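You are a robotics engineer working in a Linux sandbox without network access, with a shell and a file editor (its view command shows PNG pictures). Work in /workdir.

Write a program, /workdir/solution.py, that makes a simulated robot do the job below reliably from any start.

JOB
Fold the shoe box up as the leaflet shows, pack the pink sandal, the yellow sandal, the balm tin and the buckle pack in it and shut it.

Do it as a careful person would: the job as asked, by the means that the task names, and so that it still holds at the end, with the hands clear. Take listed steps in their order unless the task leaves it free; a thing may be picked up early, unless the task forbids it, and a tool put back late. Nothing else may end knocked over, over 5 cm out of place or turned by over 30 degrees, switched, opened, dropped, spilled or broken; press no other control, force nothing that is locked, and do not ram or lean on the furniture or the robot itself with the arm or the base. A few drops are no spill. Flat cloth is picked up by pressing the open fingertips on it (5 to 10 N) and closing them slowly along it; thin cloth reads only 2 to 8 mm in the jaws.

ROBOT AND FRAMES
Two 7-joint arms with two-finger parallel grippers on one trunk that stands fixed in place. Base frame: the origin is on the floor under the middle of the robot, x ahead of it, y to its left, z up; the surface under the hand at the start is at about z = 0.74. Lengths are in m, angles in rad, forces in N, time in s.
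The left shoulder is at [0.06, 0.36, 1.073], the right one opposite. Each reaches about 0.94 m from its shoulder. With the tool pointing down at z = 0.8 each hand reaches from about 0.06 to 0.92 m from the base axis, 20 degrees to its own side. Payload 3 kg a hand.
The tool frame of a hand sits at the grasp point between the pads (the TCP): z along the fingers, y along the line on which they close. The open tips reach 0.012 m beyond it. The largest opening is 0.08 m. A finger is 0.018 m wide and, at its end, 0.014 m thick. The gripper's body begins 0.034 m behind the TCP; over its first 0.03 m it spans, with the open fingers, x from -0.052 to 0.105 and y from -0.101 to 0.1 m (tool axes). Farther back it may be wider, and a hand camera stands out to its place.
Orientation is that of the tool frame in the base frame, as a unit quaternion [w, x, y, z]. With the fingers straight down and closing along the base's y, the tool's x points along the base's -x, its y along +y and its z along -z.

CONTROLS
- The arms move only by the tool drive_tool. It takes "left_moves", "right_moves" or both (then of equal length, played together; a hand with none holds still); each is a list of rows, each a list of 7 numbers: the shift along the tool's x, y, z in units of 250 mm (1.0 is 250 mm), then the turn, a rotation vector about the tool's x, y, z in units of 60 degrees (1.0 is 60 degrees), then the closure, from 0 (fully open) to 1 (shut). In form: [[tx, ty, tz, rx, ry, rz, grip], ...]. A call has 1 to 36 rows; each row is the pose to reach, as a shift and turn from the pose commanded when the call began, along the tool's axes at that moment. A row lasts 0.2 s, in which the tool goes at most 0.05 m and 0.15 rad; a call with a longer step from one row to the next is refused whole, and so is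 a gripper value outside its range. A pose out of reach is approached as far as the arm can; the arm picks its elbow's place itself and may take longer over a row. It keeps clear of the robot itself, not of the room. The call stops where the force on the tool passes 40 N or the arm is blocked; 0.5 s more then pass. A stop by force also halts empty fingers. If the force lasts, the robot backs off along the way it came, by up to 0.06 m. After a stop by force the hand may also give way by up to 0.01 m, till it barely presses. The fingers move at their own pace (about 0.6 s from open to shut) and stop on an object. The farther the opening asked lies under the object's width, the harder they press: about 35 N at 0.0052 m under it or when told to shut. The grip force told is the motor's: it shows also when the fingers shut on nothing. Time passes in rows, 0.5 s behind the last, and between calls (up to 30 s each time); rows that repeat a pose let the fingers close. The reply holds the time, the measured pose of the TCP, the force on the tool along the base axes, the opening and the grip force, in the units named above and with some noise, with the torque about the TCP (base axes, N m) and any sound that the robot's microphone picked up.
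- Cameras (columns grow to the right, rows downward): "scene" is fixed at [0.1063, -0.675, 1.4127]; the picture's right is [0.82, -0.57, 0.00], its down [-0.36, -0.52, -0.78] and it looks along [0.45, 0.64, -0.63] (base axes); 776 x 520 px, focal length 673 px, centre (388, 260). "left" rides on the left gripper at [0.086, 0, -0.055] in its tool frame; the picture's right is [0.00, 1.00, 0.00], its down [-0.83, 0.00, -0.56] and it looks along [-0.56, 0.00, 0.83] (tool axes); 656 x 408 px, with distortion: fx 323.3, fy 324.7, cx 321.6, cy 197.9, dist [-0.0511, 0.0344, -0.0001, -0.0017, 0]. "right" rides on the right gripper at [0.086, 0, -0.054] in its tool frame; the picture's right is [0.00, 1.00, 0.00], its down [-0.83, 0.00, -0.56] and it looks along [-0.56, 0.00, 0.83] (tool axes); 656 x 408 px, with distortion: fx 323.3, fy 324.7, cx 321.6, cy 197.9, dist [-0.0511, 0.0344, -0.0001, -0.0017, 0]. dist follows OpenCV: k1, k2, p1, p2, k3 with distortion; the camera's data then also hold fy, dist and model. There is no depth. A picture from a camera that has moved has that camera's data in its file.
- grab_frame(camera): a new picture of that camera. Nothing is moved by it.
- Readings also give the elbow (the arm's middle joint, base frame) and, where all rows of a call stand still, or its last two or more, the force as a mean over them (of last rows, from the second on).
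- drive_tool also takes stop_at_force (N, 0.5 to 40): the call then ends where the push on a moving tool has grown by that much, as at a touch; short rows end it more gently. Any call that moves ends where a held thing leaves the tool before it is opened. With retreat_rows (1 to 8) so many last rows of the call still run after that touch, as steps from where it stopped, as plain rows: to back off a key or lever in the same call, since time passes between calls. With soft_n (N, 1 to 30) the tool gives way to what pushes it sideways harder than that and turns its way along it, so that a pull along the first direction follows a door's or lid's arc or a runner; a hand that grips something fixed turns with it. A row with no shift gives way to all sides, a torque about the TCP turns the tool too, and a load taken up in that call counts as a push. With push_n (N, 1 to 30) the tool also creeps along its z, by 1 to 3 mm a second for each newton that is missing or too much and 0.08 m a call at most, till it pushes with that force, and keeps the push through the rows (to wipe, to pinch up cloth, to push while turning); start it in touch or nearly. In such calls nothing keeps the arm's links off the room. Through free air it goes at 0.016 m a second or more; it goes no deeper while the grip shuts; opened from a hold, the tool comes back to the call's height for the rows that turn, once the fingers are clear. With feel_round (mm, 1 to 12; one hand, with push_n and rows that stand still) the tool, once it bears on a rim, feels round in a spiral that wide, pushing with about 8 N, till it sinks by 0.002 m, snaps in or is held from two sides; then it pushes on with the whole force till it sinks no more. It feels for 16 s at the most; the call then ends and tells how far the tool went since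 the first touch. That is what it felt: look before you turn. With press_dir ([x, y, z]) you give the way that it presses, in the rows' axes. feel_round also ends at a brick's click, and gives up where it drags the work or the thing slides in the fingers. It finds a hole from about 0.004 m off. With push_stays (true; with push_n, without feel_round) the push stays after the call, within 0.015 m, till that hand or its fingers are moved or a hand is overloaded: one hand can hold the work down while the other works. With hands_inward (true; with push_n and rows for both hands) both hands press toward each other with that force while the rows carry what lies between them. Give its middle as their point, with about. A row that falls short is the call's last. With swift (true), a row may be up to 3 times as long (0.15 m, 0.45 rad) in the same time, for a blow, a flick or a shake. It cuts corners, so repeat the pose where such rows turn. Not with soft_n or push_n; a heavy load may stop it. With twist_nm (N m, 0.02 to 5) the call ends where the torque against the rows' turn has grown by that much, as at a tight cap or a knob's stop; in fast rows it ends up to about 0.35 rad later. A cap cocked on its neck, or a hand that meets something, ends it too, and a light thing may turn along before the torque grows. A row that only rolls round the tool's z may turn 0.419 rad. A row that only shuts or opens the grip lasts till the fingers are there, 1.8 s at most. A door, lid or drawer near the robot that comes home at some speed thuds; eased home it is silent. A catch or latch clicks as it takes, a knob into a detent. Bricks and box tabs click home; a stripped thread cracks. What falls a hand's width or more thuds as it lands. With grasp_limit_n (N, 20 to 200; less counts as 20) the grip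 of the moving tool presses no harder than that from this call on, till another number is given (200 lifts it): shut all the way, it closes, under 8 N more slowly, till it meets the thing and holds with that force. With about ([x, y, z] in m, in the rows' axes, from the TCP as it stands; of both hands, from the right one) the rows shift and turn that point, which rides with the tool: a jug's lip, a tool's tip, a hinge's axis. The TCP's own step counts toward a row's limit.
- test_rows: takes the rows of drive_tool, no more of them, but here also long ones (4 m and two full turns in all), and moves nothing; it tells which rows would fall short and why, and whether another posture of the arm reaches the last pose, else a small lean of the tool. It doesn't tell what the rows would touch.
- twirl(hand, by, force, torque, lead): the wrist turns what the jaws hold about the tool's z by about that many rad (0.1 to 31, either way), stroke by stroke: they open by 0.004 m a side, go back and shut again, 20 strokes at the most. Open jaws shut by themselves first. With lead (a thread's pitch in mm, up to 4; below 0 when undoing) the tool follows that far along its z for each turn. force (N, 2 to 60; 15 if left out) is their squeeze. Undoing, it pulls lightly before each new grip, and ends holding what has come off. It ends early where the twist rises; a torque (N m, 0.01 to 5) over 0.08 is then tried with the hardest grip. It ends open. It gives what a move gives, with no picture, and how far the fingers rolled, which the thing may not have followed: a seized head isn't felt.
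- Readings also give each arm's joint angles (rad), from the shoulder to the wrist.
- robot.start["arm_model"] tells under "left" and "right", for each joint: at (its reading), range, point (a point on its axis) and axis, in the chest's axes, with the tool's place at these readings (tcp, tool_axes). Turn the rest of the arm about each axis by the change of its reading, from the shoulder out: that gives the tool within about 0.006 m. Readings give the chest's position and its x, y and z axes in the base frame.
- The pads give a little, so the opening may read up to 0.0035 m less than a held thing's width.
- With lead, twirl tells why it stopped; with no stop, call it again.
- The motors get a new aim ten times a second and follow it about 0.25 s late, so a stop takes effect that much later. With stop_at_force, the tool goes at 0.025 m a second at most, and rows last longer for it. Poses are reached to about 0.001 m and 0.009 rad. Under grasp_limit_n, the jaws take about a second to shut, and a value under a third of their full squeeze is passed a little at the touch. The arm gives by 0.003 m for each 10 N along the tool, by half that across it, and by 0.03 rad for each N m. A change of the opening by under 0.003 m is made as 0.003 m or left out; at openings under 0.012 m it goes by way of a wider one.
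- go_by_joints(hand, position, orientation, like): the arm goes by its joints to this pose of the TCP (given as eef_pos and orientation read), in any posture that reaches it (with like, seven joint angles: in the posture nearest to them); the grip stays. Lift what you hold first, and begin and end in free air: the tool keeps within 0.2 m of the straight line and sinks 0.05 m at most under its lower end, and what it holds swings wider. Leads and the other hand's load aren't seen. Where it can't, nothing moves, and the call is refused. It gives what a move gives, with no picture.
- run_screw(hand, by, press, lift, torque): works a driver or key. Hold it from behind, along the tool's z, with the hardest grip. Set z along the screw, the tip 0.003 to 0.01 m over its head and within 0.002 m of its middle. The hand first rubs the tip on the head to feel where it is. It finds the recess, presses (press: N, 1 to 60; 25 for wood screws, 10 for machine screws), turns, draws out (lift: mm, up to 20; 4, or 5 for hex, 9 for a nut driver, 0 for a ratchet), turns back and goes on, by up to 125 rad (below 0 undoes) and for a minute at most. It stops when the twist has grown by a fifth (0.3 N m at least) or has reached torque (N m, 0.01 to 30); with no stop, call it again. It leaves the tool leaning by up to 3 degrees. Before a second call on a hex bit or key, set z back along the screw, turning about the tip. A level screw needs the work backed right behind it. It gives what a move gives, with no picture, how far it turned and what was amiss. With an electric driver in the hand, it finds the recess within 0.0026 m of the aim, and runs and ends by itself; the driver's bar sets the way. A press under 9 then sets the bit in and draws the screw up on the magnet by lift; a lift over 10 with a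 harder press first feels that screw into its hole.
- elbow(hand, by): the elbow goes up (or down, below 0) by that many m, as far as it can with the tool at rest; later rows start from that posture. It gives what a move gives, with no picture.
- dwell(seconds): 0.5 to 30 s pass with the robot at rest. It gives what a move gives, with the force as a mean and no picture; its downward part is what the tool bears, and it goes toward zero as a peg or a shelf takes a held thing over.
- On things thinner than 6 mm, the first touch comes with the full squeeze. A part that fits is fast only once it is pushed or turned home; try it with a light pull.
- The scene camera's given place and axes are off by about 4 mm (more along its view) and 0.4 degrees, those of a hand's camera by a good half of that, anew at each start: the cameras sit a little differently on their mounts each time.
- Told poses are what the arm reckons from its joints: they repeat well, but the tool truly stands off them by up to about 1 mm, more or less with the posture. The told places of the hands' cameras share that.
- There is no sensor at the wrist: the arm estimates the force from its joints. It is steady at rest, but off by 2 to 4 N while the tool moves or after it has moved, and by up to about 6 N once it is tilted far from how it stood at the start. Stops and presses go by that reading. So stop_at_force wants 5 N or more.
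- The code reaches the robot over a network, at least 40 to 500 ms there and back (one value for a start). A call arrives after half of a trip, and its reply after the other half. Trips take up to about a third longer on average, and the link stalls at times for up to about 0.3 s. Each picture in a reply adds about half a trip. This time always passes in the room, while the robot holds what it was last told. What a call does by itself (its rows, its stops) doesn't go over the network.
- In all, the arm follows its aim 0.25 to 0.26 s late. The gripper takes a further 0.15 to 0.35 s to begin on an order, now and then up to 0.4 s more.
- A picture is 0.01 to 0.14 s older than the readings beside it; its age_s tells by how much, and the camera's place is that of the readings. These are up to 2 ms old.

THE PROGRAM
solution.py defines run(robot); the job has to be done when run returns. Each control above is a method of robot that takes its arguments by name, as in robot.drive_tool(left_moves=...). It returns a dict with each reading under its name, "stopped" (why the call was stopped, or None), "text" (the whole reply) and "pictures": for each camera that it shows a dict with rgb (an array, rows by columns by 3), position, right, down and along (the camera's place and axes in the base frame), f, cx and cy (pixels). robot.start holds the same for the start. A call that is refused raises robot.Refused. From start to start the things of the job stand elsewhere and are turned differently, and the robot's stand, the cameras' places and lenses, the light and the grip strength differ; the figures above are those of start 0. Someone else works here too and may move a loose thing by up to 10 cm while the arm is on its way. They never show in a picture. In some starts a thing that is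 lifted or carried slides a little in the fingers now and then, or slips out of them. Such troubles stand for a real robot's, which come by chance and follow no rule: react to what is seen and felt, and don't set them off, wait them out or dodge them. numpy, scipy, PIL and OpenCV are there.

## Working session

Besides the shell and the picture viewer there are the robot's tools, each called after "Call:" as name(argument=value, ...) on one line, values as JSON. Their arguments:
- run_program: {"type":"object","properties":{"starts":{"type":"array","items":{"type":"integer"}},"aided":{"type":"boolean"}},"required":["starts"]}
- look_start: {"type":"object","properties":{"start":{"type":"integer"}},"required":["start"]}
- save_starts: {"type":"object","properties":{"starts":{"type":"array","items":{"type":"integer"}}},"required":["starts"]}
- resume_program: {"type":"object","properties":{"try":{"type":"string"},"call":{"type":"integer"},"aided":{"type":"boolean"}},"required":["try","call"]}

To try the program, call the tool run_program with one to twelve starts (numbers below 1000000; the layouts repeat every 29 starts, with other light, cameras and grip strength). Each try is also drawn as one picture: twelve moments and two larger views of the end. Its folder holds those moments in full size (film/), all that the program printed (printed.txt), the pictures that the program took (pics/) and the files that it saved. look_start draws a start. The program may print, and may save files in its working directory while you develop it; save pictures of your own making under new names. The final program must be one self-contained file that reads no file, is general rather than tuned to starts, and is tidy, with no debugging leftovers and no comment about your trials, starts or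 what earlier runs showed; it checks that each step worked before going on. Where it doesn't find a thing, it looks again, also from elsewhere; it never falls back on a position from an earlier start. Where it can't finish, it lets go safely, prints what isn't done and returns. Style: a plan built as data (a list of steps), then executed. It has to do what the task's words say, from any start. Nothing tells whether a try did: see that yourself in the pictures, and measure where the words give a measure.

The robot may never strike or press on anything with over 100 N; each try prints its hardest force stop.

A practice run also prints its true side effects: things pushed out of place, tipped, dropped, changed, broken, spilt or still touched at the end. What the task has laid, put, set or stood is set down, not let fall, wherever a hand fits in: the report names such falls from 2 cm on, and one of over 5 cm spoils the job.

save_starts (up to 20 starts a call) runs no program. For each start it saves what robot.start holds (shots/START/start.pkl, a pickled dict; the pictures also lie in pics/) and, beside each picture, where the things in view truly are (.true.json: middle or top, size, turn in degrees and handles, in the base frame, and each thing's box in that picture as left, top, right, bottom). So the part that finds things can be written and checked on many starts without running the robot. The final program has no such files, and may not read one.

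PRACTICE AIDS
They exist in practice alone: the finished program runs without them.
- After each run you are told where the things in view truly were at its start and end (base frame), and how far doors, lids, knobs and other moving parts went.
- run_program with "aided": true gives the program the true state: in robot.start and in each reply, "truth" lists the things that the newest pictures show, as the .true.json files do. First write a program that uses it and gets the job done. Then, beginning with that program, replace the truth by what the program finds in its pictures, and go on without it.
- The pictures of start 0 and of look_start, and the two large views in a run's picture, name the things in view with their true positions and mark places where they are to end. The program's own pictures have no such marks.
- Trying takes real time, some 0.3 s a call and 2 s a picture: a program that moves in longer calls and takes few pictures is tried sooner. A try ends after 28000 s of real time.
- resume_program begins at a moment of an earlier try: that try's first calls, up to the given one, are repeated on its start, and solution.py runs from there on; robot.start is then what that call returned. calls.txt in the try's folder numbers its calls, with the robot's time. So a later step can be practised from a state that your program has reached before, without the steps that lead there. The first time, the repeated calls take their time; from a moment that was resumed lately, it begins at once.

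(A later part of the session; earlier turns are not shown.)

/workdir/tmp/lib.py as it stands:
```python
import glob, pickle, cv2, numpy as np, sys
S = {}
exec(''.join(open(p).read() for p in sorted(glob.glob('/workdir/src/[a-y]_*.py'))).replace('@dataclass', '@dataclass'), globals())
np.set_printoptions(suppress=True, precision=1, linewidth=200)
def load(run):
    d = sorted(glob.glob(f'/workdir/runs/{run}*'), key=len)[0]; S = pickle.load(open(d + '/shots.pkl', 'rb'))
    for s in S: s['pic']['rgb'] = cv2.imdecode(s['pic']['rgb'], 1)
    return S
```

View /workdir/tmp/a.png

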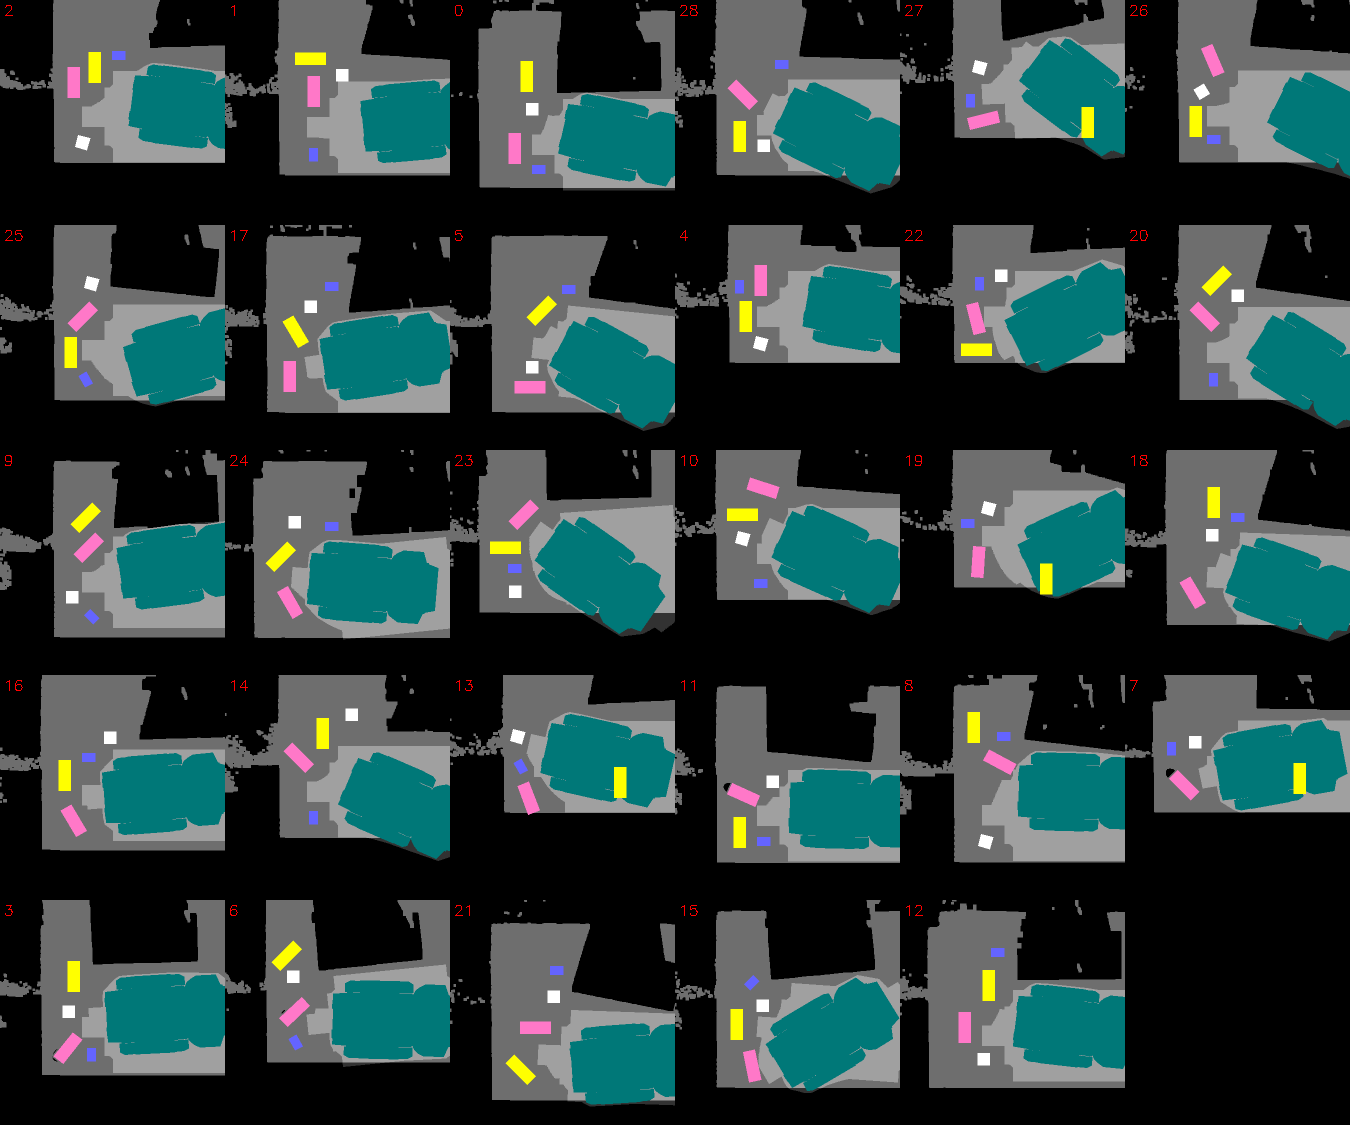

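```bash
cd /workdir && wc -l src/* && cat src/i_pack.py
```

```text
   89 src/a_head.py
  102 src/b_view.py
  235 src/c_box.py
  168 src/d_things.py
  206 src/e_arms.py
  182 src/f_job.py
  403 src/g_fold.py
  147 src/h_lid.py
  236 src/i_pack.py
   59 src/j_plan.py
   79 src/z_dev.py
 1906 total


# ---------------------------------------------------------------------------------------------------- moving the things

GRIP_HEIGHT = 20.0
FINGERS = [rectangle(-11, 11, 17, 60), rectangle(-11, 11, -60, -17)]
HAND_OUTLINE = vec((32, 100), (-32, 100), (32, -100), (-32, -100), (52, 0), (-105, 22), (-105, -22), (32, 50), (32, -50))
BOX_INSIDE = rectangle(-104, 104, -79, 72)
WALLS = [rectangle(-108, 108, 72, 83), rectangle(-108, -104, -80, 80), rectangle(104, 108, -80, 80)]
PARKING_Y = 190     # from here on to the left, the raised lid is well away
# For packing, a sandal is held so that its toe comes to the front, and the pack by its narrow side.
PACKING_TWISTS = {'pink sandal': [180], 'yellow sandal': [180], 'balm tin': range(0, 360, 15), 'buckle pack': [0, 180]}


def hand_for(pose):
    """The left hand, which does the packing, takes all that it reaches with ease."""
    within_reach = pose[1] > -170 and np.linalg.norm(pose[:2] - SHOULDER['left']) < REACH
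    return 'left' if within_reach or pose[1] > 0 else 'right'


def in_box(job, pose):
    return bool(job.locked) and overlap(placed(pose, rectangle(-1, 1, -1, 1)), [placed(job.box.pose, BOX_INSIDE)])


def grip_pose(x, y, yaw, gap):
    return Pose(vec(x, y, GRIP_HEIGHT), rz(yaw) @ DOWN, gap)


def footprints_beside(job, name):
    return [SHAPES[other].footprint(pose) for other, pose in job.things.items() if other != name]


def headroom(job):
    """A chart of how far the hand's body would be from the leaflet and from a raised lid."""
    lid = ROOM.paint([polygon for polygon in job.box.polygons() if polygon[:, 2].max() > 58])
    return np.minimum(job.table.room, ROOM.distance(lid) - ROOM.distance(~lid))


def room_for_hand(job, room, name, hand, x, y, yaw):
    """The least room that the hand has round it when it grips at (x, y) with this yaw; below zero if it can't."""
    if abs(wrap(yaw - WRIST_MIDDLE[hand])) > 125:
        return -100
    obstacles = footprints_beside(job, name) + [placed(job.box.pose, wall) for wall in WALLS if job.locked]
    crowded = any(overlap(placed((x, y, yaw), finger), obstacles) for finger in FINGERS)
    return ROOM.read(room, placed((x, y, yaw), HAND_OUTLINE)).min().clip(max=30) - 35 * crowded


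def grip_merit(job, room, name, hand, twist):
    """How good it is to take a thing with the hand turned back from it by this twist; in the box the jaws close along u."""
    x, y, yaw = job.things[name]
    if in_box(job, (x, y, yaw)):
        return -abs(wrap(yaw - twist - job.box.pose[2] + 90))
    return (room_for_hand(job, room, name, hand, x, y, yaw - twist) + 20 * (twist in PACKING_TWISTS[name])
            - 0.05 * abs(wrap(yaw - twist - WRIST_MIDDLE[hand] / 2)))


def make_way(job, hand, pose):
    """Takes the other hand aside if it is near the place that this hand is going to."""
    other, = set(HANDS) - {hand}
    if np.linalg.norm(job.arms.aim[other].place[:2] - pose[:2]) < 400:
        job.arms.travel({other: Pose(vec(500, 1.25 * SHOULDER[other][1], 300), DOWN)}, 300)


def locate(job, name):
    """Looks at a thing from close above; if it is not where it was, looks all over the table.  Returns the hand for it."""
    for search in (False, True, True):
        if search and job.find_things(job.survey_views(), [name]):
            continue
        pose = job.things[name]
        hand = hand_for(pose)
        make_way(job, hand, pose)
        job.arms.raise_elbow(hand)
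        over = pose[:2] - SHOULDER[hand]
        over = SHOULDER[hand] + over * min(1, (REACH - 60) / np.linalg.norm(over))
        job.arms.travel({hand: Pose(vec(min(over[0], job.table.leaflet_x - 20), over[1], 200), DOWN)}, job.safe_height())
        pose = spot(name, [job.view(hand)], Chart.around(pose, 190, 2), leniency=0.15 * in_box(job, pose))
        if pose is not None:
            job.things[name] = pose
            return hand
    raise Trouble(f'the {name} is not found')


def pick(job, name, hand):
    """Takes hold of a thing that has just been located; returns the twist: its yaw less the hand's."""
    shape, arms, room = SHAPES[name], job.arms, headroom(job)
    spacing = {'balm tin': 15, 'buckle pack': 90}.get(name, 180)
    for _ in range(4):
        x, y, yaw = job.things[name]
        twist = max(range(0, 360, spacing), key=lambda twist: grip_merit(job, room, name, hand, twist))
        arms.travel({hand: grip_pose(x, y, yaw - twist, WIDE).at_height(120)})
        pose = spot(name, [job.view(hand)], Chart.around((x, y), 190, 2), leniency=0.1 + 0.1 * in_box(job, (x, y, yaw)))
        check(pose is not None, f'the {name} is no longer under the hand')
        job.things[name] = pose = vec(*pose[:2], yaw + wrap(pose[2] - yaw, 2 * spacing) * (spacing > 15))
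        if np.hypot(*(pose[:2] - (x, y))) < 12 and abs(pose[2] - yaw) < 15:
            break
    width = shape.size[twist % 180 == 0]
    opening = min(WIDE, width + (7 if in_box(job, pose) else 20))
    grip = grip_pose(*placed(pose, (0, -2 if spacing == 180 else 0)), pose[2] - twist, opening)
    arms.drive({hand: [grip.shifted(z=60), grip.shifted(z=45 if job.locked else 35)]}, step=20)
    arms.attempt({hand: [grip]}, step=4, stop_at_force=8)
    check(arms.aim[hand].place[2] < GRIP_HEIGHT + 3, f'a finger has met something beside the {name}')
    check(width - 20 < arms.jaws(hand, 0, grasp_limit_n=GENTLE_GRIP) < width + 4, f'the {name} is not in the jaws')
    job.carried = hand, arms.aim[hand]
    return twist


def set_down(job, name, hand, goal):
    """Carries the thing level to over the goal, lowers it till it stands and lets go."""
    arms = job.arms

    def carry(path, **options):
        failure = arms.attempt({hand: path}, **options)
        if 'left the tool' in (failure or '') or arms.measured(hand).gap < 12:
            job.carried = None
            raise Trouble(f'the {name} has slipped out of the jaws')
        return failure

    failure = carry(level_way(hand, arms.aim[hand], goal, job.carry_height()), step=25)
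    check(not failure, failure)
    carry([arms.aim[hand].at_height(goal.place[2] - 1.5)], step=4, stop_at_force=7)
    check(arms.aim[hand].place[2] < goal.place[2] + 12, f'the {name} has met something on its way down')
    job.carried = None
    arms.jaws(hand, max(arms.measured(hand).gap, SHAPES[name].size[1]) + 5.5)
    arms.drive({hand: [arms.aim[hand].at_height(110)]}, grasp_limit_n=FULL_GRIP)
    arms.settle([hand])


def swept_zone(job):
    """The parts of the table that the box and the hands pass over in sliding and folding."""
    outline = cv2.convexHull(np.float32(np.vstack([panel.outline for panel in PANELS.values()]) * 1.04))[:, 0]
    way = slide_path(job.box.pose, job.work_pose)
    return work_zone(job.work_pose) + [placed(pose, polygon) for pose in way for polygon in (outline, rectangle(-40, 40, -395, 255))]


def meeting_place(job, twist):
    """A pose on the blank, beside its floor, where the right hand can leave a thing for the left."""
    places = placed(job.box.pose, [(u, v) for u in (-70, 0, 70) for v in (-135, 135)])
    return vec(*min(places, key=lambda place: np.linalg.norm(place - (500, 0))), twist or 90)


def parking_place(job, name, twist):
    """The nearest pose of a thing that is out of the way and leaves room for the left hand, now and when it comes back."""
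    shape, pose, room = SHAPES[name], job.things[name], headroom(job)
    free = np.minimum.reduce([job.table.inland - 22, ROOM.distance(ROOM.paint(swept_zone(job))) - 12,
                              ROOM.distance(ROOM.paint(footprints_beside(job, name))) - 20])
    rim = np.vstack([np.linspace(a, b, 5) for a, b in zip(shape.footprint(ORIGIN), np.roll(shape.footprint(ORIGIN), 1, 0))])
    places = [(x, y) for x in range(260, 800, 12) for y in range(PARKING_Y + 10, 560, 12)
              if 260 < np.linalg.norm((x, y) - SHOULDER['left']) < REACH - 40]
    goals = sorted((vec(*place, yaw + twist) for place in places for yaw in (30, 0, -45, -90, -135)),
                   key=lambda goal: np.hypot(*(goal - pose)[:2]) + 0.3 * abs(wrap(goal[2] - pose[2])))
    spares = [ROOM.read(free, placed(goal, rim)).min() for goal in goals]

    def can_grip(goal, twist):
        return room_for_hand(job, room, name, 'left', *goal[:2], goal[2] - twist) > 10

    for wanted in (24, 12, 0):
        for goal, spare in zip(goals, spares):
            if spare > wanted and can_grip(goal, twist) and any(can_grip(goal, later) for later in PACKING_TWISTS[name]):
                return goal
    raise Trouble(f'there is no free place for the {name}')


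def set_aside(job, name, hand, twist):
    """The right hand passes the thing in its jaws on to the left; the left hand parks it."""
    goal = parking_place(job, name, twist) if hand == 'left' else meeting_place(job, twist)
    make_way(job, hand, goal)
    set_down(job, name, hand, grip_pose(*goal[:2], goal[2] - twist, 0))
    job.things[name] = goal


def is_parked(job, name):
    return job.things[name][1] > PARKING_Y - 30 and not overlap(SHAPES[name].footprint(job.things[name]), swept_zone(job))


def clear_the_way(job):
    """Gathers the things in front of the blank, out of the way of the folding; none then has to pass over the raised lid."""
    for name in sorted(job.things, key=lambda name: -job.things[name][1]):
        if not is_parked(job, name):
            hand = locate(job, name)
            for _ in range(3):
                if not is_parked(job, name):
                    set_aside(job, name, hand, pick(job, name, hand))
                    hand = locate(job, name)
            check(is_parked(job, name), f'the {name} is still in the way')


def take_for_packing(job, name):
    """Picks a thing up as it has to be held for packing; if the hand can't get at it so, lays it better first."""
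    for _ in range(3):
        check(locate(job, name) == 'left', f"the {name} is out of the left hand's reach")
        twist = pick(job, name, 'left')
        if twist in PACKING_TWISTS[name]:
            return
        set_aside(job, name, 'left', twist)
    raise Trouble(f'the {name} cannot be taken the right way round')


def lies_at(job, name, u, v):
    """Looks into the box: does the thing lie along it at (u, v)?  The demands get looser from attempt to attempt."""
    job.travel(right=job.lookout('right'))
    job.travel(left=Pose(vec(-25, 0, job.safe_height()), DOWN))
    pose = spot(name, [job.view('left')], Chart.around(job.box.pose, 190, 2), leniency=0.2)
    if pose is None or not in_box(job, pose):
        return False
    job.things[name] = pose
    askew = wrap(pose[2] - job.box.pose[2] - 90, 180) * (SHAPES[name].turns > 1)
    errors = np.abs([*(seen_from(job.box.pose, pose[:2]) - (u, v)), askew])
    return all(errors < vec(9, 6, 8) + 4 * job.attempts[name])


def pack(job, name, u, v):
    """Puts a thing in the box at (u, v), from the table or from wherever a slip has left it."""
    job.attempts[name] += 1
    if job.attempts[name] == 1 or not lies_at(job, name, u, v):
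        job.look_from_lookout('left')
        take_for_packing(job, name)
        set_down(job, name, 'left', Pose(vec(u, v, GRIP_HEIGHT + 2 * HALF_CARD), ACROSS['left'], 0).within(job.box.pose))
        check(lies_at(job, name, u, v), f'the {name} is not seen at its place in the box')
    PEEK(job, 'left', 'over ' + name, ())
    del job.things[name]


def part_sandals(job):
    """Opens the jaws between the sandals to make room for the small things; in two goes, as the box may slide along."""
    between = Pose(vec(0, -5, TIP + 6), ACROSS['left'], 0)
    for width in (40, 52):
        job.look_from_lookout('left')
        job.travel(left=between.at_height(100))
        job.go('left', [between.shifted(z=20), between], step=20)
        for _ in range(3):
            gaps = np.arange(job.arms.measured('left').gap + 4, width, 4)
            if not job.attempt('left', [between.opened(gap) for gap in (*gaps, *[width] * 4)]):
                break
        check(job.arms.measured('left').gap > width - 3, 'the sandals do not give way')
        job.go('left', [between.opened(25)] * 3 + [between.opened(25).at_height(110)])
        PEEK(job, 'left', 'parted', ())
```

```bash
cd /workdir && cat src/j_plan.py && cat tmp/park.py && cat build.py
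```

```text
# ---------------------------------------------------------------------------------------------------- the plan

PLAN = [
    ('find the blank and the things', survey),
    ('gather the things out of the way', clear_the_way),
    ('square the blank up', square_up),
    ('prise up the near side', prise, 'near side'),
    ('prise up the far side', prise, 'far side'),
    ('stand the far side up', crease_side, 'far side'),
    ('stand the near side up', crease_side, 'near side'),
    ('fold the far front ear in', fold_ear, 'far front ear'),
    ('fold the near front ear in', fold_ear, 'near front ear'),
    ('fold the near back ear in', fold_ear, 'near back ear'),
    ('fold the far back ear in', fold_ear, 'far back ear'),
    ('stand the front wall up', raise_front),
    ('roll the inner wall in till its tabs click', close_front),
    ('make room for the right arm', shift_for_wings),
    ('prise up the near wing', prise, 'near wing'),
    ('fold the near wing', crease_wing, 'near wing'),
    ('prise up the far wing', prise, 'far wing'),
    ('fold the far wing', crease_wing, 'far wing'),
    ('prise up the flap', prise, 'flap'),
    ('fold the flap', crease_flap),
    ('raise the back wall and the lid', raise_lid),
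    ('press the front wall down', reseat_front),
    ('pack the pink sandal', pack, 'pink sandal', 48, -5),
    ('pack the yellow sandal', pack, 'yellow sandal', -48, -5),
    ('make room between the sandals', part_sandals),
    ('pack the balm tin', pack, 'balm tin', 0, -25),
    ('pack the buckle pack', pack, 'buckle pack', 0, 31),
    ('shut the lid', shut_lid),
]
TRIES = 6


def carry_out(job, title, action, *arguments):
    """Runs a step, again after each trouble; tells whether it worked in the end."""
    for _ in range(TRIES):
        try:
            action(job, *arguments)
            return True
        except (Trouble, ValueError, cv2.error) as trouble:
            print(f'{title}: {trouble}')
        try:
            job.withdraw()
        except Trouble as trouble:
            print(f'taking the hands away: {trouble}')
    return False


def run(robot):
    job = Job(robot)
    for number, step in enumerate(PLAN):
        if not carry_out(job, *step):
            print('Not done: ' + '; '.join(title for title, *_ in PLAN[number:]))
            return
    print('The box is folded, packed and shut.')
import sys, time; exec(open('/workdir/tmp/lib.py').read())
seen_layouts = set(); tiles = []
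for d in sorted(glob.glob('/workdir/runs/0[89]*_start*'), reverse=True):
    n = int(d.split('start')[1]) % 29
    try: st = pickle.load(open(d + '/states.pkl', 'rb'))['states'][1]
    except Exception: continue
    if n in seen_layouts or 'inland' not in st['table']: continue
    seen_layouts.add(n)
    job = Job.__new__(Job); job.__dict__.update(st['rest']); job.box = Box(*st['box']); job.table = Table.__new__(Table); job.table.__dict__ = st['table']
    o = f'{n:2d} {d[-12:]} work {job.work_pose[0]:.0f}'; t0 = time.time(); room = headroom(job)
    for name in sorted(job.things, key=lambda name: -job.things[name][1]):
        spacing = {'balm tin': 15, 'buckle pack': 90}.get(name, 180)
        while not is_parked(job, name):
            hand = hand_for(job.things[name]); twist = max(range(0, 360, spacing), key=lambda twist: grip_merit(job, room, name, hand, twist))
            try: job.things[name] = parking_place(job, name, twist) if hand == 'left' else meeting_place(job, twist)
            except Trouble as t: o += f' !!{t}'; break
            o += f' {name[:1] if "bu" not in name else "k"}{hand[0].upper()}{job.things[name][0]:.0f},{job.things[name][1]:.0f}'
    for name in SHAPES:
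        spacing = {'balm tin': 15, 'buckle pack': 90}.get(name, 180); twist = max(range(0, 360, spacing), key=lambda twist: grip_merit(job, room, name, 'left', twist))
        r = room_for_hand(job, room, name, 'left', *job.things[name][:2], job.things[name][2] - twist)
        if r < 10 or twist not in PACKING_TWISTS[name]: o += f' [{name[:4]} t{twist} r{r:.0f}]'
    print(o, f'{time.time() - t0:.1f}s')
    im = np.zeros((*ROOM.shape, 3), np.uint8); im[job.table.inland > 0] = 110; im[ROOM.paint(swept_zone(job))] += 50; im[ROOM.paint(job.box.polygons())] = (120, 120, 0)
    for name, c in zip(SHAPES, ((200, 120, 255), (0, 255, 255), (255, 255, 255), (255, 100, 100))): im[ROOM.paint([SHAPES[name].footprint(job.things[name])])] = c
    im = cv2.resize(im[250:].transpose(1, 0, 2)[::-1, ::-1].copy(), None, fx=0.5, fy=0.5, interpolation=cv2.INTER_AREA); cv2.putText(im, str(n), (3, 15), 0, 0.5, (0, 0, 255), 1); tiles.append(im)
while len(tiles) % 6: tiles.append(tiles[0] * 0)
cv2.imwrite('/workdir/tmp/a.png', np.vstack([np.hstack(tiles[i:i + 6]) for i in range(0, len(tiles), 6)]))
#!/usr/bin/env python3
# build.py final | build.py [last=N] [from=RUN:STEP[,RUN:STEP..]] [call=N] [step=K] [peek=1] [extra=file]
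import sys, glob, pickle, base64, zlib
parts = sorted(glob.glob('/workdir/src/[a-y]_*.py')); s = ''.join(open(p).read() for p in parts)
if sys.argv[1:] != ['final']:
    s += open('/workdir/src/z_dev.py').read(); a = dict(x.split('=') for x in sys.argv[1:])
    if 'last' in a: s += f"LAST = {a['last']}\n"
    if 'peek' in a: s += 'PEEKING = True\n'
    if 'extra' in a: s += open(a['extra']).read()
    if 'from' in a:
        sts = []
        for item in a['from'].split(','):
            run, step = item.split(':'); d = sorted(glob.glob(f'/workdir/runs/{run}*'), key=len)[0]; st = pickle.load(open(d + '/states.pkl', 'rb'))['states'][int(step)]
            if 'call' in a: st['n'] = int(a['call']); st['aim'] = {}
            if 'step' in a: st['step'] = int(a['step'])
            st['clock'] = ([float(l.split()[1][:-1]) for l in open(d + '/log.txt') if l[0].isdigit() and ' pic ' not in l and int(l.split()[0]) <= st['n']] or [st.get('clock', 0)])[-1]
            sts.append(st); print('resume', d.split('/')[-1], 'call', st['n'])
        s += f"RESUME = {base64.b64encode(zlib.compress(pickle.dumps(sts)))!r}\n"
else: s = ''.join(l for l in s.splitlines(True) if not l.lstrip().startswith('PEEK('))
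open('/workdir/solution.py', 'w').write(s); compile(s, 'solution.py', 'exec')
```

```bash
cd /workdir && cat src/a_head.py src/d_things.py src/f_job.py
```

```text
"""Folds the shoe box from its flat blank, packs four things in it and shuts it.

Lengths are in mm and angles in degrees.  The room frame is the robot's base frame with its origin raised to the
table top.  The box frame has its origin under the middle of the box's floor, u pointing away from the robot and
v toward the front wall, which lies to the robot's left.
"""
from contextlib import suppress
from dataclasses import dataclass, replace

import cv2
import numpy as np
from scipy.optimize import least_squares
from scipy.spatial.transform import Rotation

TABLE_HEIGHT = 740.0
HANDS = ('left', 'right')


class Trouble(Exception):
    """A step did not work."""


def vec(*values):
    return np.array(values, float)


def sin(degrees):
    return np.sin(np.radians(degrees))


def cos(degrees):
    return np.cos(np.radians(degrees))


def wrap(degrees, period=360):
    return (degrees + period / 2) % period - period / 2


def turn_about(axis, degrees):
    return cv2.Rodrigues(np.asarray(axis, float) * np.radians(degrees))[0]


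X, Y, Z = np.eye(3)


def rx(degrees):
    return turn_about(X, degrees)


def ry(degrees):
    return turn_about(Y, degrees)


def rz(degrees):
    return turn_about(Z, degrees)


def placed(pose, points):
    """Takes points (2D or 3D) from the frame that stands at pose = (x, y, yaw) into the room."""
    points = np.asarray(points, float)
    size = points.shape[-1]
    return points @ rz(pose[2])[:size, :size].T + vec(pose[0], pose[1], 0)[:size]


def seen_from(pose, points):
    """The inverse of placed."""
    points = np.asarray(points, float)
    size = points.shape[-1]
    return (points - vec(pose[0], pose[1], 0)[:size]) @ rz(pose[2])[:size, :size]


def rectangle(x0, x1, y0, y1):
    return vec((x0, y0), (x1, y0), (x1, y1), (x0, y1))


def descend(cost, start, steps, halvings):
    """Pattern search; returns the best values and their cost."""
    best, steps = np.array(start, float), np.array(steps, float)
    lowest = cost(best)
    for _ in range(halvings):
        improved = True
        while improved:
            improved = False
            for step in np.vstack([np.diag(steps), -np.diag(steps)]):
                value = cost(best + step)
                if value < lowest:
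                    best, lowest, improved = best + step, value, True
        steps /= 2
    return best, lowest


# ---------------------------------------------------------------------------------------------------- the things

@dataclass
class Shape:
    """How a thing looks, in its own frame: x along it, z up from the table."""
    size: tuple         # length, width, height
    level: float        # the height at which most of its colour lies
    turns: int          # how many headings a search has to try
    enough: float       # the likeness from which on a find is believed
    patches: dict       # for each of its colours polygons in space, each with its strength in that colour

    def footprint(self, pose):
        return placed(pose, rectangle(-0.5, 0.5, -0.5, 0.5) * self.size[:2])


def ribbon(points, across, strength=1.0):
    return [(vec(a, b, b + across, a + across), strength) for a, b in zip(points, points[1:])]


def sandal_shape(colour):
    half_turn = np.linspace(0, 180, 8)
    middle_strap = [vec(-7, -3 + 17.5 * cos(a), 8 + 25 * sin(a)) for a in half_turn]
    toe_strap = [vec(22, -1 + 21 * cos(a), 8 + 19 * sin(a)) for a in half_turn]
    patches = ribbon(middle_strap, 15 * X) + ribbon(toe_strap, 18 * X)
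    for radius in (15, 17.5):
        heel = [vec(-43 - radius * sin(a), -3 + radius * cos(a), 28) for a in half_turn]
        patches += ribbon([heel[0] + 20 * X, *heel, heel[-1] + 20 * X], 11 * Z)
    for y in (13, -19):
        patches += ribbon([vec(-35, y, 8), vec(-35, y, 28)], 12 * X)
    sole = [(-61, -3), (-55, 9), (-42, 15), (-8, 14), (24, 22), (42, 20), (55, 11), (61, -1),
            (55, -13), (42, -21), (22, -24), (-8, -21), (-42, -21), (-55, -15), (-61, -3)]
    rim = ribbon([vec(x, y, 4) for x, y in sole], 4 * Z, 0.5)
    return Shape((122, 48, 39), 25, 24, 0.7, {colour: rim + patches})


def tin_shape():
    rim, label = (vec(*[(radius * cos(a), radius * sin(a), 21) for a in range(0, 360, 15)]) for radius in (24, 20.5))
    return Shape((48, 48, 21), 21, 1, 0.58, {'white': [(rim, 1.0), (label, 0.3)], 'cream': [(rim, -0.7), (label, 0.8)]})


def pack_shape():
    faces = [(rectangle(-25.5, 25.5, -16.5, 16.5), 1.0), (rectangle(-14.5, -3.5, 0, 12), 0.2), (rectangle(3.5, 14.5, 0, 12), 0.2)]
    patches = [(np.c_[corners, [22] * 4], strength) for corners, strength in faces]
    return Shape((52, 34, 22), 22, 24, 0.7, {'white': patches})


SHAPES = {'pink sandal': sandal_shape('pink'), 'yellow sandal': sandal_shape('yellow'),
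          'balm tin': tin_shape(), 'buckle pack': pack_shape()}
RIVALS = {'balm tin': 'buckle pack', 'buckle pack': 'balm tin'}


def drawn(shape, colour, pose, chart, view=None):
    """One colour of the shape on a chart at its level, as the view would show it or as seen from straight above."""
    image = np.zeros(chart.shape, np.float32)
    corners = placed(pose, np.vstack([polygon for polygon, _ in shape.patches[colour]]))
    cells = np.round(chart.cells(view.shadow(corners, shape.level) if view else corners) * 16).astype(np.int32)
    for polygon, strength in shape.patches[colour]:
        cv2.fillConvexPoly(image, cells[:len(polygon)], strength, shift=4)
        cells = cells[len(polygon):]
    return cv2.GaussianBlur(image, (0, 0), 1.5 / chart.cell)


def seen(shape, colour, chart, view):
    return cv2.GaussianBlur(view.charted(view.colours[colour], chart, shape.level), (0, 0), 0.9 / chart.cell)


def match(shape, view, pose):
    """Refines a thing's pose in a view; also gives the likeness, at most 1."""
    chart = Chart.around(pose, shape.size[0] * 0.5 + 35, 0.8)
    plain = 'white' in shape.patches
    window = chart.paint([shape.footprint(pose)], 9 if plain else 30)
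    layers = {colour: seen(shape, colour, chart, view)[window] for colour in shape.patches}

    def likeness(colour, values):
        a, b = (layer - layer.mean() for layer in (layers[colour], drawn(shape, colour, values, chart, view)[window]))
        return (a @ b) / np.sqrt((a @ a + 0.002 * a.size) * (b @ b) + 1e-9)

    pose, lowest = descend(lambda values: -np.mean([likeness(colour, values) for colour in layers]),
                           pose, (3, 3, 6 * (shape.turns > 1)), 4)
    distance = chart.distance(chart.paint([shape.footprint(pose)]))
    standing_free = view.charted(view.table | view.teal, chart, shape.level)[(distance > 8) & (distance < 22)].mean()
    return pose, -lowest * min(1, standing_free + (0.2 if plain else 0.35))


def candidates(shape, view, chart, count):
    """The likeliest poses of a shape within the chart, each with its likeness."""
    patch = Chart.around((0, 0), shape.size[0] * 0.55 + 6, chart.cell)
    area = patch.shape[0] * patch.shape[1]
    yaws = np.arange(shape.turns) * 360 / shape.turns
    scores = [0] * shape.turns
    for colour in shape.patches:
        layer = seen(shape, colour, chart, view)
        mean, square = (cv2.matchTemplate(image, np.ones(patch.shape, np.float32), cv2.TM_CCORR) for image in (layer, layer ** 2))
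        spread = np.sqrt(np.maximum(square - mean ** 2 / area, 0) + 0.002 * area)
        for k, yaw in enumerate(yaws):
            template = drawn(shape, colour, (0, 0, yaw), patch)
            template -= template.mean()
            scores[k] += cv2.matchTemplate(layer, template / np.linalg.norm(template), cv2.TM_CCORR) / spread
    guesses = []
    for _ in range(count):
        k, row, column = np.unravel_index(np.argmax(scores), np.shape(scores))
        guesses.append((*(chart.corner + ((column, row) + patch.cells((0, 0))) * chart.cell), yaws[k]))
        cv2.circle(scores[k], (int(column), int(row)), int(30 / chart.cell), -1, -1)
    return [match(shape, view, pose) for pose in guesses]


def spot(name, views, chart, leniency=0):
    """The pose of a thing within the chart, or None; what looks more like its rival does not count."""
    found = [(pose, likeness, view) for view in views for pose, likeness in candidates(SHAPES[name], view, chart, 4)]
    for pose, likeness, view in sorted(found, key=lambda candidate: -candidate[1]):
        if likeness > SHAPES[name].enough - leniency:
            if name not in RIVALS or likeness > candidates(SHAPES[RIVALS[name]], view, Chart.around(pose, 50, 2), 1)[0][1]:
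                return pose
    return None


# ---------------------------------------------------------------------------------------------------- the table

ROOM = Chart(100, 1000, -700, 700, 2)
REACH = 770
SHOULDER = {'left': vec(60, 360), 'right': vec(60, -360)}
KEEP_CLEAR = [rectangle(-182, 182, -285, 165), rectangle(-115, 115, -338, 200), rectangle(-40, 40, -450, 290)]
NEEDS_TABLE = vec((-170, 52), (-158, -248))
NEEDS_ROOM = vec((160, 150), (205, 90), (205, 40), (205, -10), (205, -60), (205, -110), (192, -215), (192, -280))


class Table:
    """The table top as a survey shows it: its near edge, what stands on it for good, and where it is bare."""

    def __init__(self, views, covered):
        x, y = np.moveaxis(ROOM.points, 2, 0)
        seen = np.max([view.charted(view.table, ROOM) for view in views], axis=0) > 0.5
        seen = cv2.morphologyEx(seen.astype(np.uint8), cv2.MORPH_CLOSE, np.ones((2, 2), np.uint8))
        seen = cv2.morphologyEx(seen, cv2.MORPH_OPEN, np.ones((5, 5), np.uint8)) > 0
        self.edge = np.percentile(x[0, seen[np.abs(y[:, 0]) < 450].argmax(1)], 30)
        ground = (seen | ROOM.paint(covered, 6)) & (x >= self.edge)
        fixed = (~ground & (x > self.edge + 10) & (y < 460)).astype(np.uint8)
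        fixed = cv2.morphologyEx(fixed, cv2.MORPH_OPEN, np.ones((11, 11), np.uint8)) > 0
        self.room = ROOM.distance(fixed) - ROOM.distance(~fixed)
        self.inland = ROOM.distance(fixed | (x < self.edge) | (~ground & (y >= 460)))
        self.leaflet_x = x[fixed & (x > self.edge + 250) & (np.abs(y) < 300)].min()

    def margin(self, pose):
        """The room to spare for the hands, between the table's edge and the leaflet, with the blank at this pose."""
        return min(placed(pose, NEEDS_TABLE)[:, 0].min() - self.edge, ROOM.read(self.room, placed(pose, NEEDS_ROOM)).min())

    def work_pose(self, obstacles, cramped_y):
        """The best pose of the blank for folding it, sparing the obstacles (polygons) where that costs little.

        On a table close to the robot the blank belongs at cramped_y, away from the shoulder of the folding arm."""
        def merit(pose):
            in_the_way = sum(overlap(polygon, work_zone(pose)) for polygon in obstacles)
            return (min(self.margin(pose), 12) - 2 * in_the_way - 0.25 * abs(pose[2]) - 0.02 * abs(pose[0] - 500)
                    - 0.2 * abs(pose[1] - np.interp(pose[0], [375, 420], [cramped_y, 80])))

        return vec(*max(((x, y, yaw) for x in np.arange(self.edge + 160, self.edge + 290, 4)
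                         for y in range(48, 113, 8) for yaw in range(-8, 9, 2)), key=merit))


def work_zone(pose):
    return [placed(pose, polygon) for polygon in KEEP_CLEAR]


def overlap(polygon, others):
    """Whether a convex polygon meets any of the other convex polygons."""
    return any(cv2.intersectConvexConvex(np.float32(polygon), np.float32(other))[0] > 0 for other in others)


# ---------------------------------------------------------------------------------------------------- the job's state

LOOKOUT = {'left': Pose(vec(0, 160, 150), ACROSS['left']), 'right': Pose(vec(0, -280, 150), ACROSS['right'])}
SURVEY_ROUNDS = [[(410, 260, 390, 25), (500, 300, 340, 0)], [(450, 150, 420, 15), (560, 380, 380, 10)],
                 [(380, 380, 340, 20), (660, 240, 350, 0)]]


def check(condition, complaint):
    if not condition:
        raise Trouble(complaint)


@dataclass(frozen=True)
class Hold:
    """How one hand keeps the blank in place while the other folds: by pressing on it or by gripping its front wall."""
    hand: str
    pose: Pose
    grips: bool = False
    crowded: bool = False   # the folding arm, too, has to turn its elbow out of the way


ON_FLOOR = Hold('right', Pose(vec(0, -48, 18), rx(16) @ ACROSS['right'], 70))
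BETWEEN_SIDES = Hold('right', Pose(vec(0, -62, 18), rx(20) @ DOWN, 0))
ON_LID = Hold('right', Pose(vec(0, -195, 18), rx(8) @ ACROSS['right'], 70))
ON_LID_ROOT = Hold('left', Pose(vec(0, -149, 18.4), rx(-20) @ ACROSS['left'], 70))
ON_INNER_WALL = Hold('left', Pose(vec(0, 167, 18), rx(-14) @ ACROSS['left'], 70))
BY_FRONT_WALL = Hold('left', Pose(vec(0, 78, 30), DOWN, 40), grips=True)


class Job:
    """The robot and all that it knows of the scene."""

    def __init__(self, robot):
        self.robot, self.arms = robot, Arms(robot)
        self.cameras = {hand: Camera(np.zeros(6)) for hand in HANDS}
        self.box = self.table = self.work_pose = None
        self.things = {}        # the pose of each thing that lies on the table
        self.attempts = dict.fromkeys(SHAPES, 0)    # how often packing each thing has been begun
        self.locked = set()     # the creases that the tabs hold fast
        self.carried = None     # the hand that holds a thing, and the pose in which it took it
        self.holding = None     # the hold last taken on the blank
        self.surveys = 0
        self.outcomes = [{}]    # what the creases worked on since the last look may have come to

    def view(self, hand):
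        return View(self.cameras[hand], self.robot.grab_frame(camera=hand)['pictures'][hand])

    def angle(self, name):
        return self.box.angles[name]

    def safe_height(self):
        """The height at which the fingers pass over the whole box."""
        return max(110, self.box.top() + 40) if self.box else 300

    def carry_height(self):
        """The height at which a thing in the jaws passes over the other things and the box's walls."""
        return np.clip(self.box.top() + 55, 65, 105)

    def attempt(self, hand, path, **options):
        return self.arms.attempt({hand: [pose.within(self.box.pose) for pose in path]}, **options)

    def go(self, hand, path, **options):
        """Drives a hand along poses given in the box frame."""
        self.arms.drive({hand: [pose.within(self.box.pose) for pose in path]}, **options)

    def work(self, hand, path, **options):
        """As go, for strokes against the holding hand; a jolt stops both hands, and both then take up their work again."""
        if self.arms.force(self.holding.hand)[2] < 10:
            self.press()
        for _ in range(2):
            if not self.attempt(hand, path, **options):
                return
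            self.press()
            reached = seen_from(self.box.pose, self.arms.aim[hand].place)
            path = path[np.argmin([np.linalg.norm(pose.place - reached) for pose in path]):]
        self.go(hand, path, **options)

    def go_both(self, left, right, **options):
        self.arms.drive({hand: [pose.within(self.box.pose) for pose in path] for hand, path in zip(HANDS, (left, right))}, **options)

    def travel(self, **goals):
        height = self.safe_height()
        self.arms.travel({hand: goal.within(self.box.pose) for hand, goal in goals.items()}, height)

    def lookout(self, hand):
        return LOOKOUT[hand].at_height(max(LOOKOUT[hand].place[2], self.safe_height()))

    def survey_views(self):
        """Pictures of the whole table from high up, from other places at each call."""
        views = []
        for x, y, z, lean in SURVEY_ROUNDS[self.surveys % len(SURVEY_ROUNDS)]:
            self.arms.travel({hand: Pose(vec(x, side * y, z), ry(lean) @ DOWN) for hand, side in zip(HANDS, (1, -1))}, 340)
            views += [self.view(hand) for hand in HANDS]
        self.surveys += 1
        return views

    def find_things(self, views, names):
        """Notes where the views show the named things; returns the names of those not seen."""
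        poses = {name: spot(name, views, ROOM) for name in names}
        self.things |= {name: pose for name, pose in poses.items() if pose is not None}
        return [name for name, pose in poses.items() if pose is None]

    def expect(self, *outcomes):
        """Each outcome gives likely angles of the creases about to be worked on; the next look decides among them."""
        self.outcomes = outcomes

    def look(self, hands):
        """Brings the box's pose and angles up to date."""
        views = [self.view(hand) for hand in hands]
        fits = [track_box(views, Box(self.box.pose, self.box.angles | outcome), list(outcome), self.locked, self.table.leaflet_x)
                for outcome in self.outcomes]
        box, met, mismatch = min(fits, key=lambda fit: fit[2] - 1e-4 * len(fit[1]))
        check(len(met) > 40 and mismatch < 0.2, 'the box is not seen as it should be')
        self.box, self.outcomes = box, [{}]
        return views

    def look_from_lookout(self, hand):
        self.travel(**{hand: self.lookout(hand)})
        return self.look([hand])

    def hold(self, hold):
        """Sends the other hand to its lookout, looks, and takes hold of the blank."""
        worker, = set(HANDS) - {hold.hand}
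        self.arms.spread_elbow(hold.hand)
        (self.arms.spread_elbow if hold.crowded else self.arms.raise_elbow)(worker)
        self.travel(**{worker: self.lookout(worker), hold.hand: hold.pose.at_height(self.safe_height())})
        self.look([worker])
        self.holding = hold
        if hold.grips:
            self.go(hold.hand, [hold.pose.shifted(z=50), hold.pose, hold.pose.opened(0)])
            check(5 < self.arms.measured(hold.hand).gap < 14, 'the front wall is not in the jaws')
        else:
            self.go(hold.hand, [hold.pose.shifted(z=z) for z in (72, 17, 4, 1, 0, -1, -2, -3, -4)])
            self.press()

    def press(self):
        hand = self.holding.hand
        if not self.holding.grips:
            self.arms.drive({hand: [self.arms.aim[hand]] * 6}, push_n=22, push_stays=True)

    def let_go(self, hold):
        if hold.grips:
            self.go(hold.hand, [hold.pose.opened(30)] * 3)
        self.arms.lift([hold.hand], 110)

    def withdraw(self):
        """Puts back what is carried, opens the jaws and takes both hands straight up and aside."""
        arms = self.arms
        if self.carried:
            (hand, taken), self.carried = self.carried, None
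            arms.attempt({hand: level_way(hand, arms.aim[hand], taken, self.carry_height())}, step=25)
            arms.attempt({hand: [arms.aim[hand].at_height(taken.place[2] - 1.5)]}, stop_at_force=7)
        for hand in HANDS:
            gap = arms.measured(hand).gap
            if gap > 2 and arms.aim[hand].gap < gap - 2:
                arms.jaws(hand, min(WIDE, gap + 16), grasp_limit_n=FULL_GRIP)
        for hand in 2 * sorted(HANDS, key=lambda hand: -arms.aim[hand].place[2]):
            arms.lift([hand], self.safe_height())
        for hand in HANDS:
            arms.raise_elbow(hand)
        if self.box:
            self.travel(**{hand: self.lookout(hand) for hand in HANDS})


# ---------------------------------------------------------------------------------------------------- getting ready

def survey(job):
    """Finds the blank, the things and the free part of the table, and calibrates the hand cameras on the blank."""
    views = job.survey_views()
    job.box = find_blank(views)
    check(job.box, 'the blank is not in sight')
    job.arms.travel({hand: LOOKOUT[hand].at_height(190).within(job.box.pose) for hand in HANDS}, 190)
    close = [job.view(hand) for hand in HANDS]
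    job.box, _ = fit_edges(views + close, job.box, cameras=list(job.cameras.values()))
    check(all(len(fit_edges([view], job.box)[1]) > 150 for view in close), 'the blank has moved between the pictures')
    missing = [name for name in job.find_things(views, SHAPES) if name not in job.things]
    check(not missing, f'not found: {", ".join(missing)}')
    footprints = [SHAPES[name].footprint(pose) for name, pose in job.things.items()]
    job.table = Table(views, job.box.polygons() + footprints)
    job.work_pose = job.table.work_pose(footprints, cramped_y=52)
```

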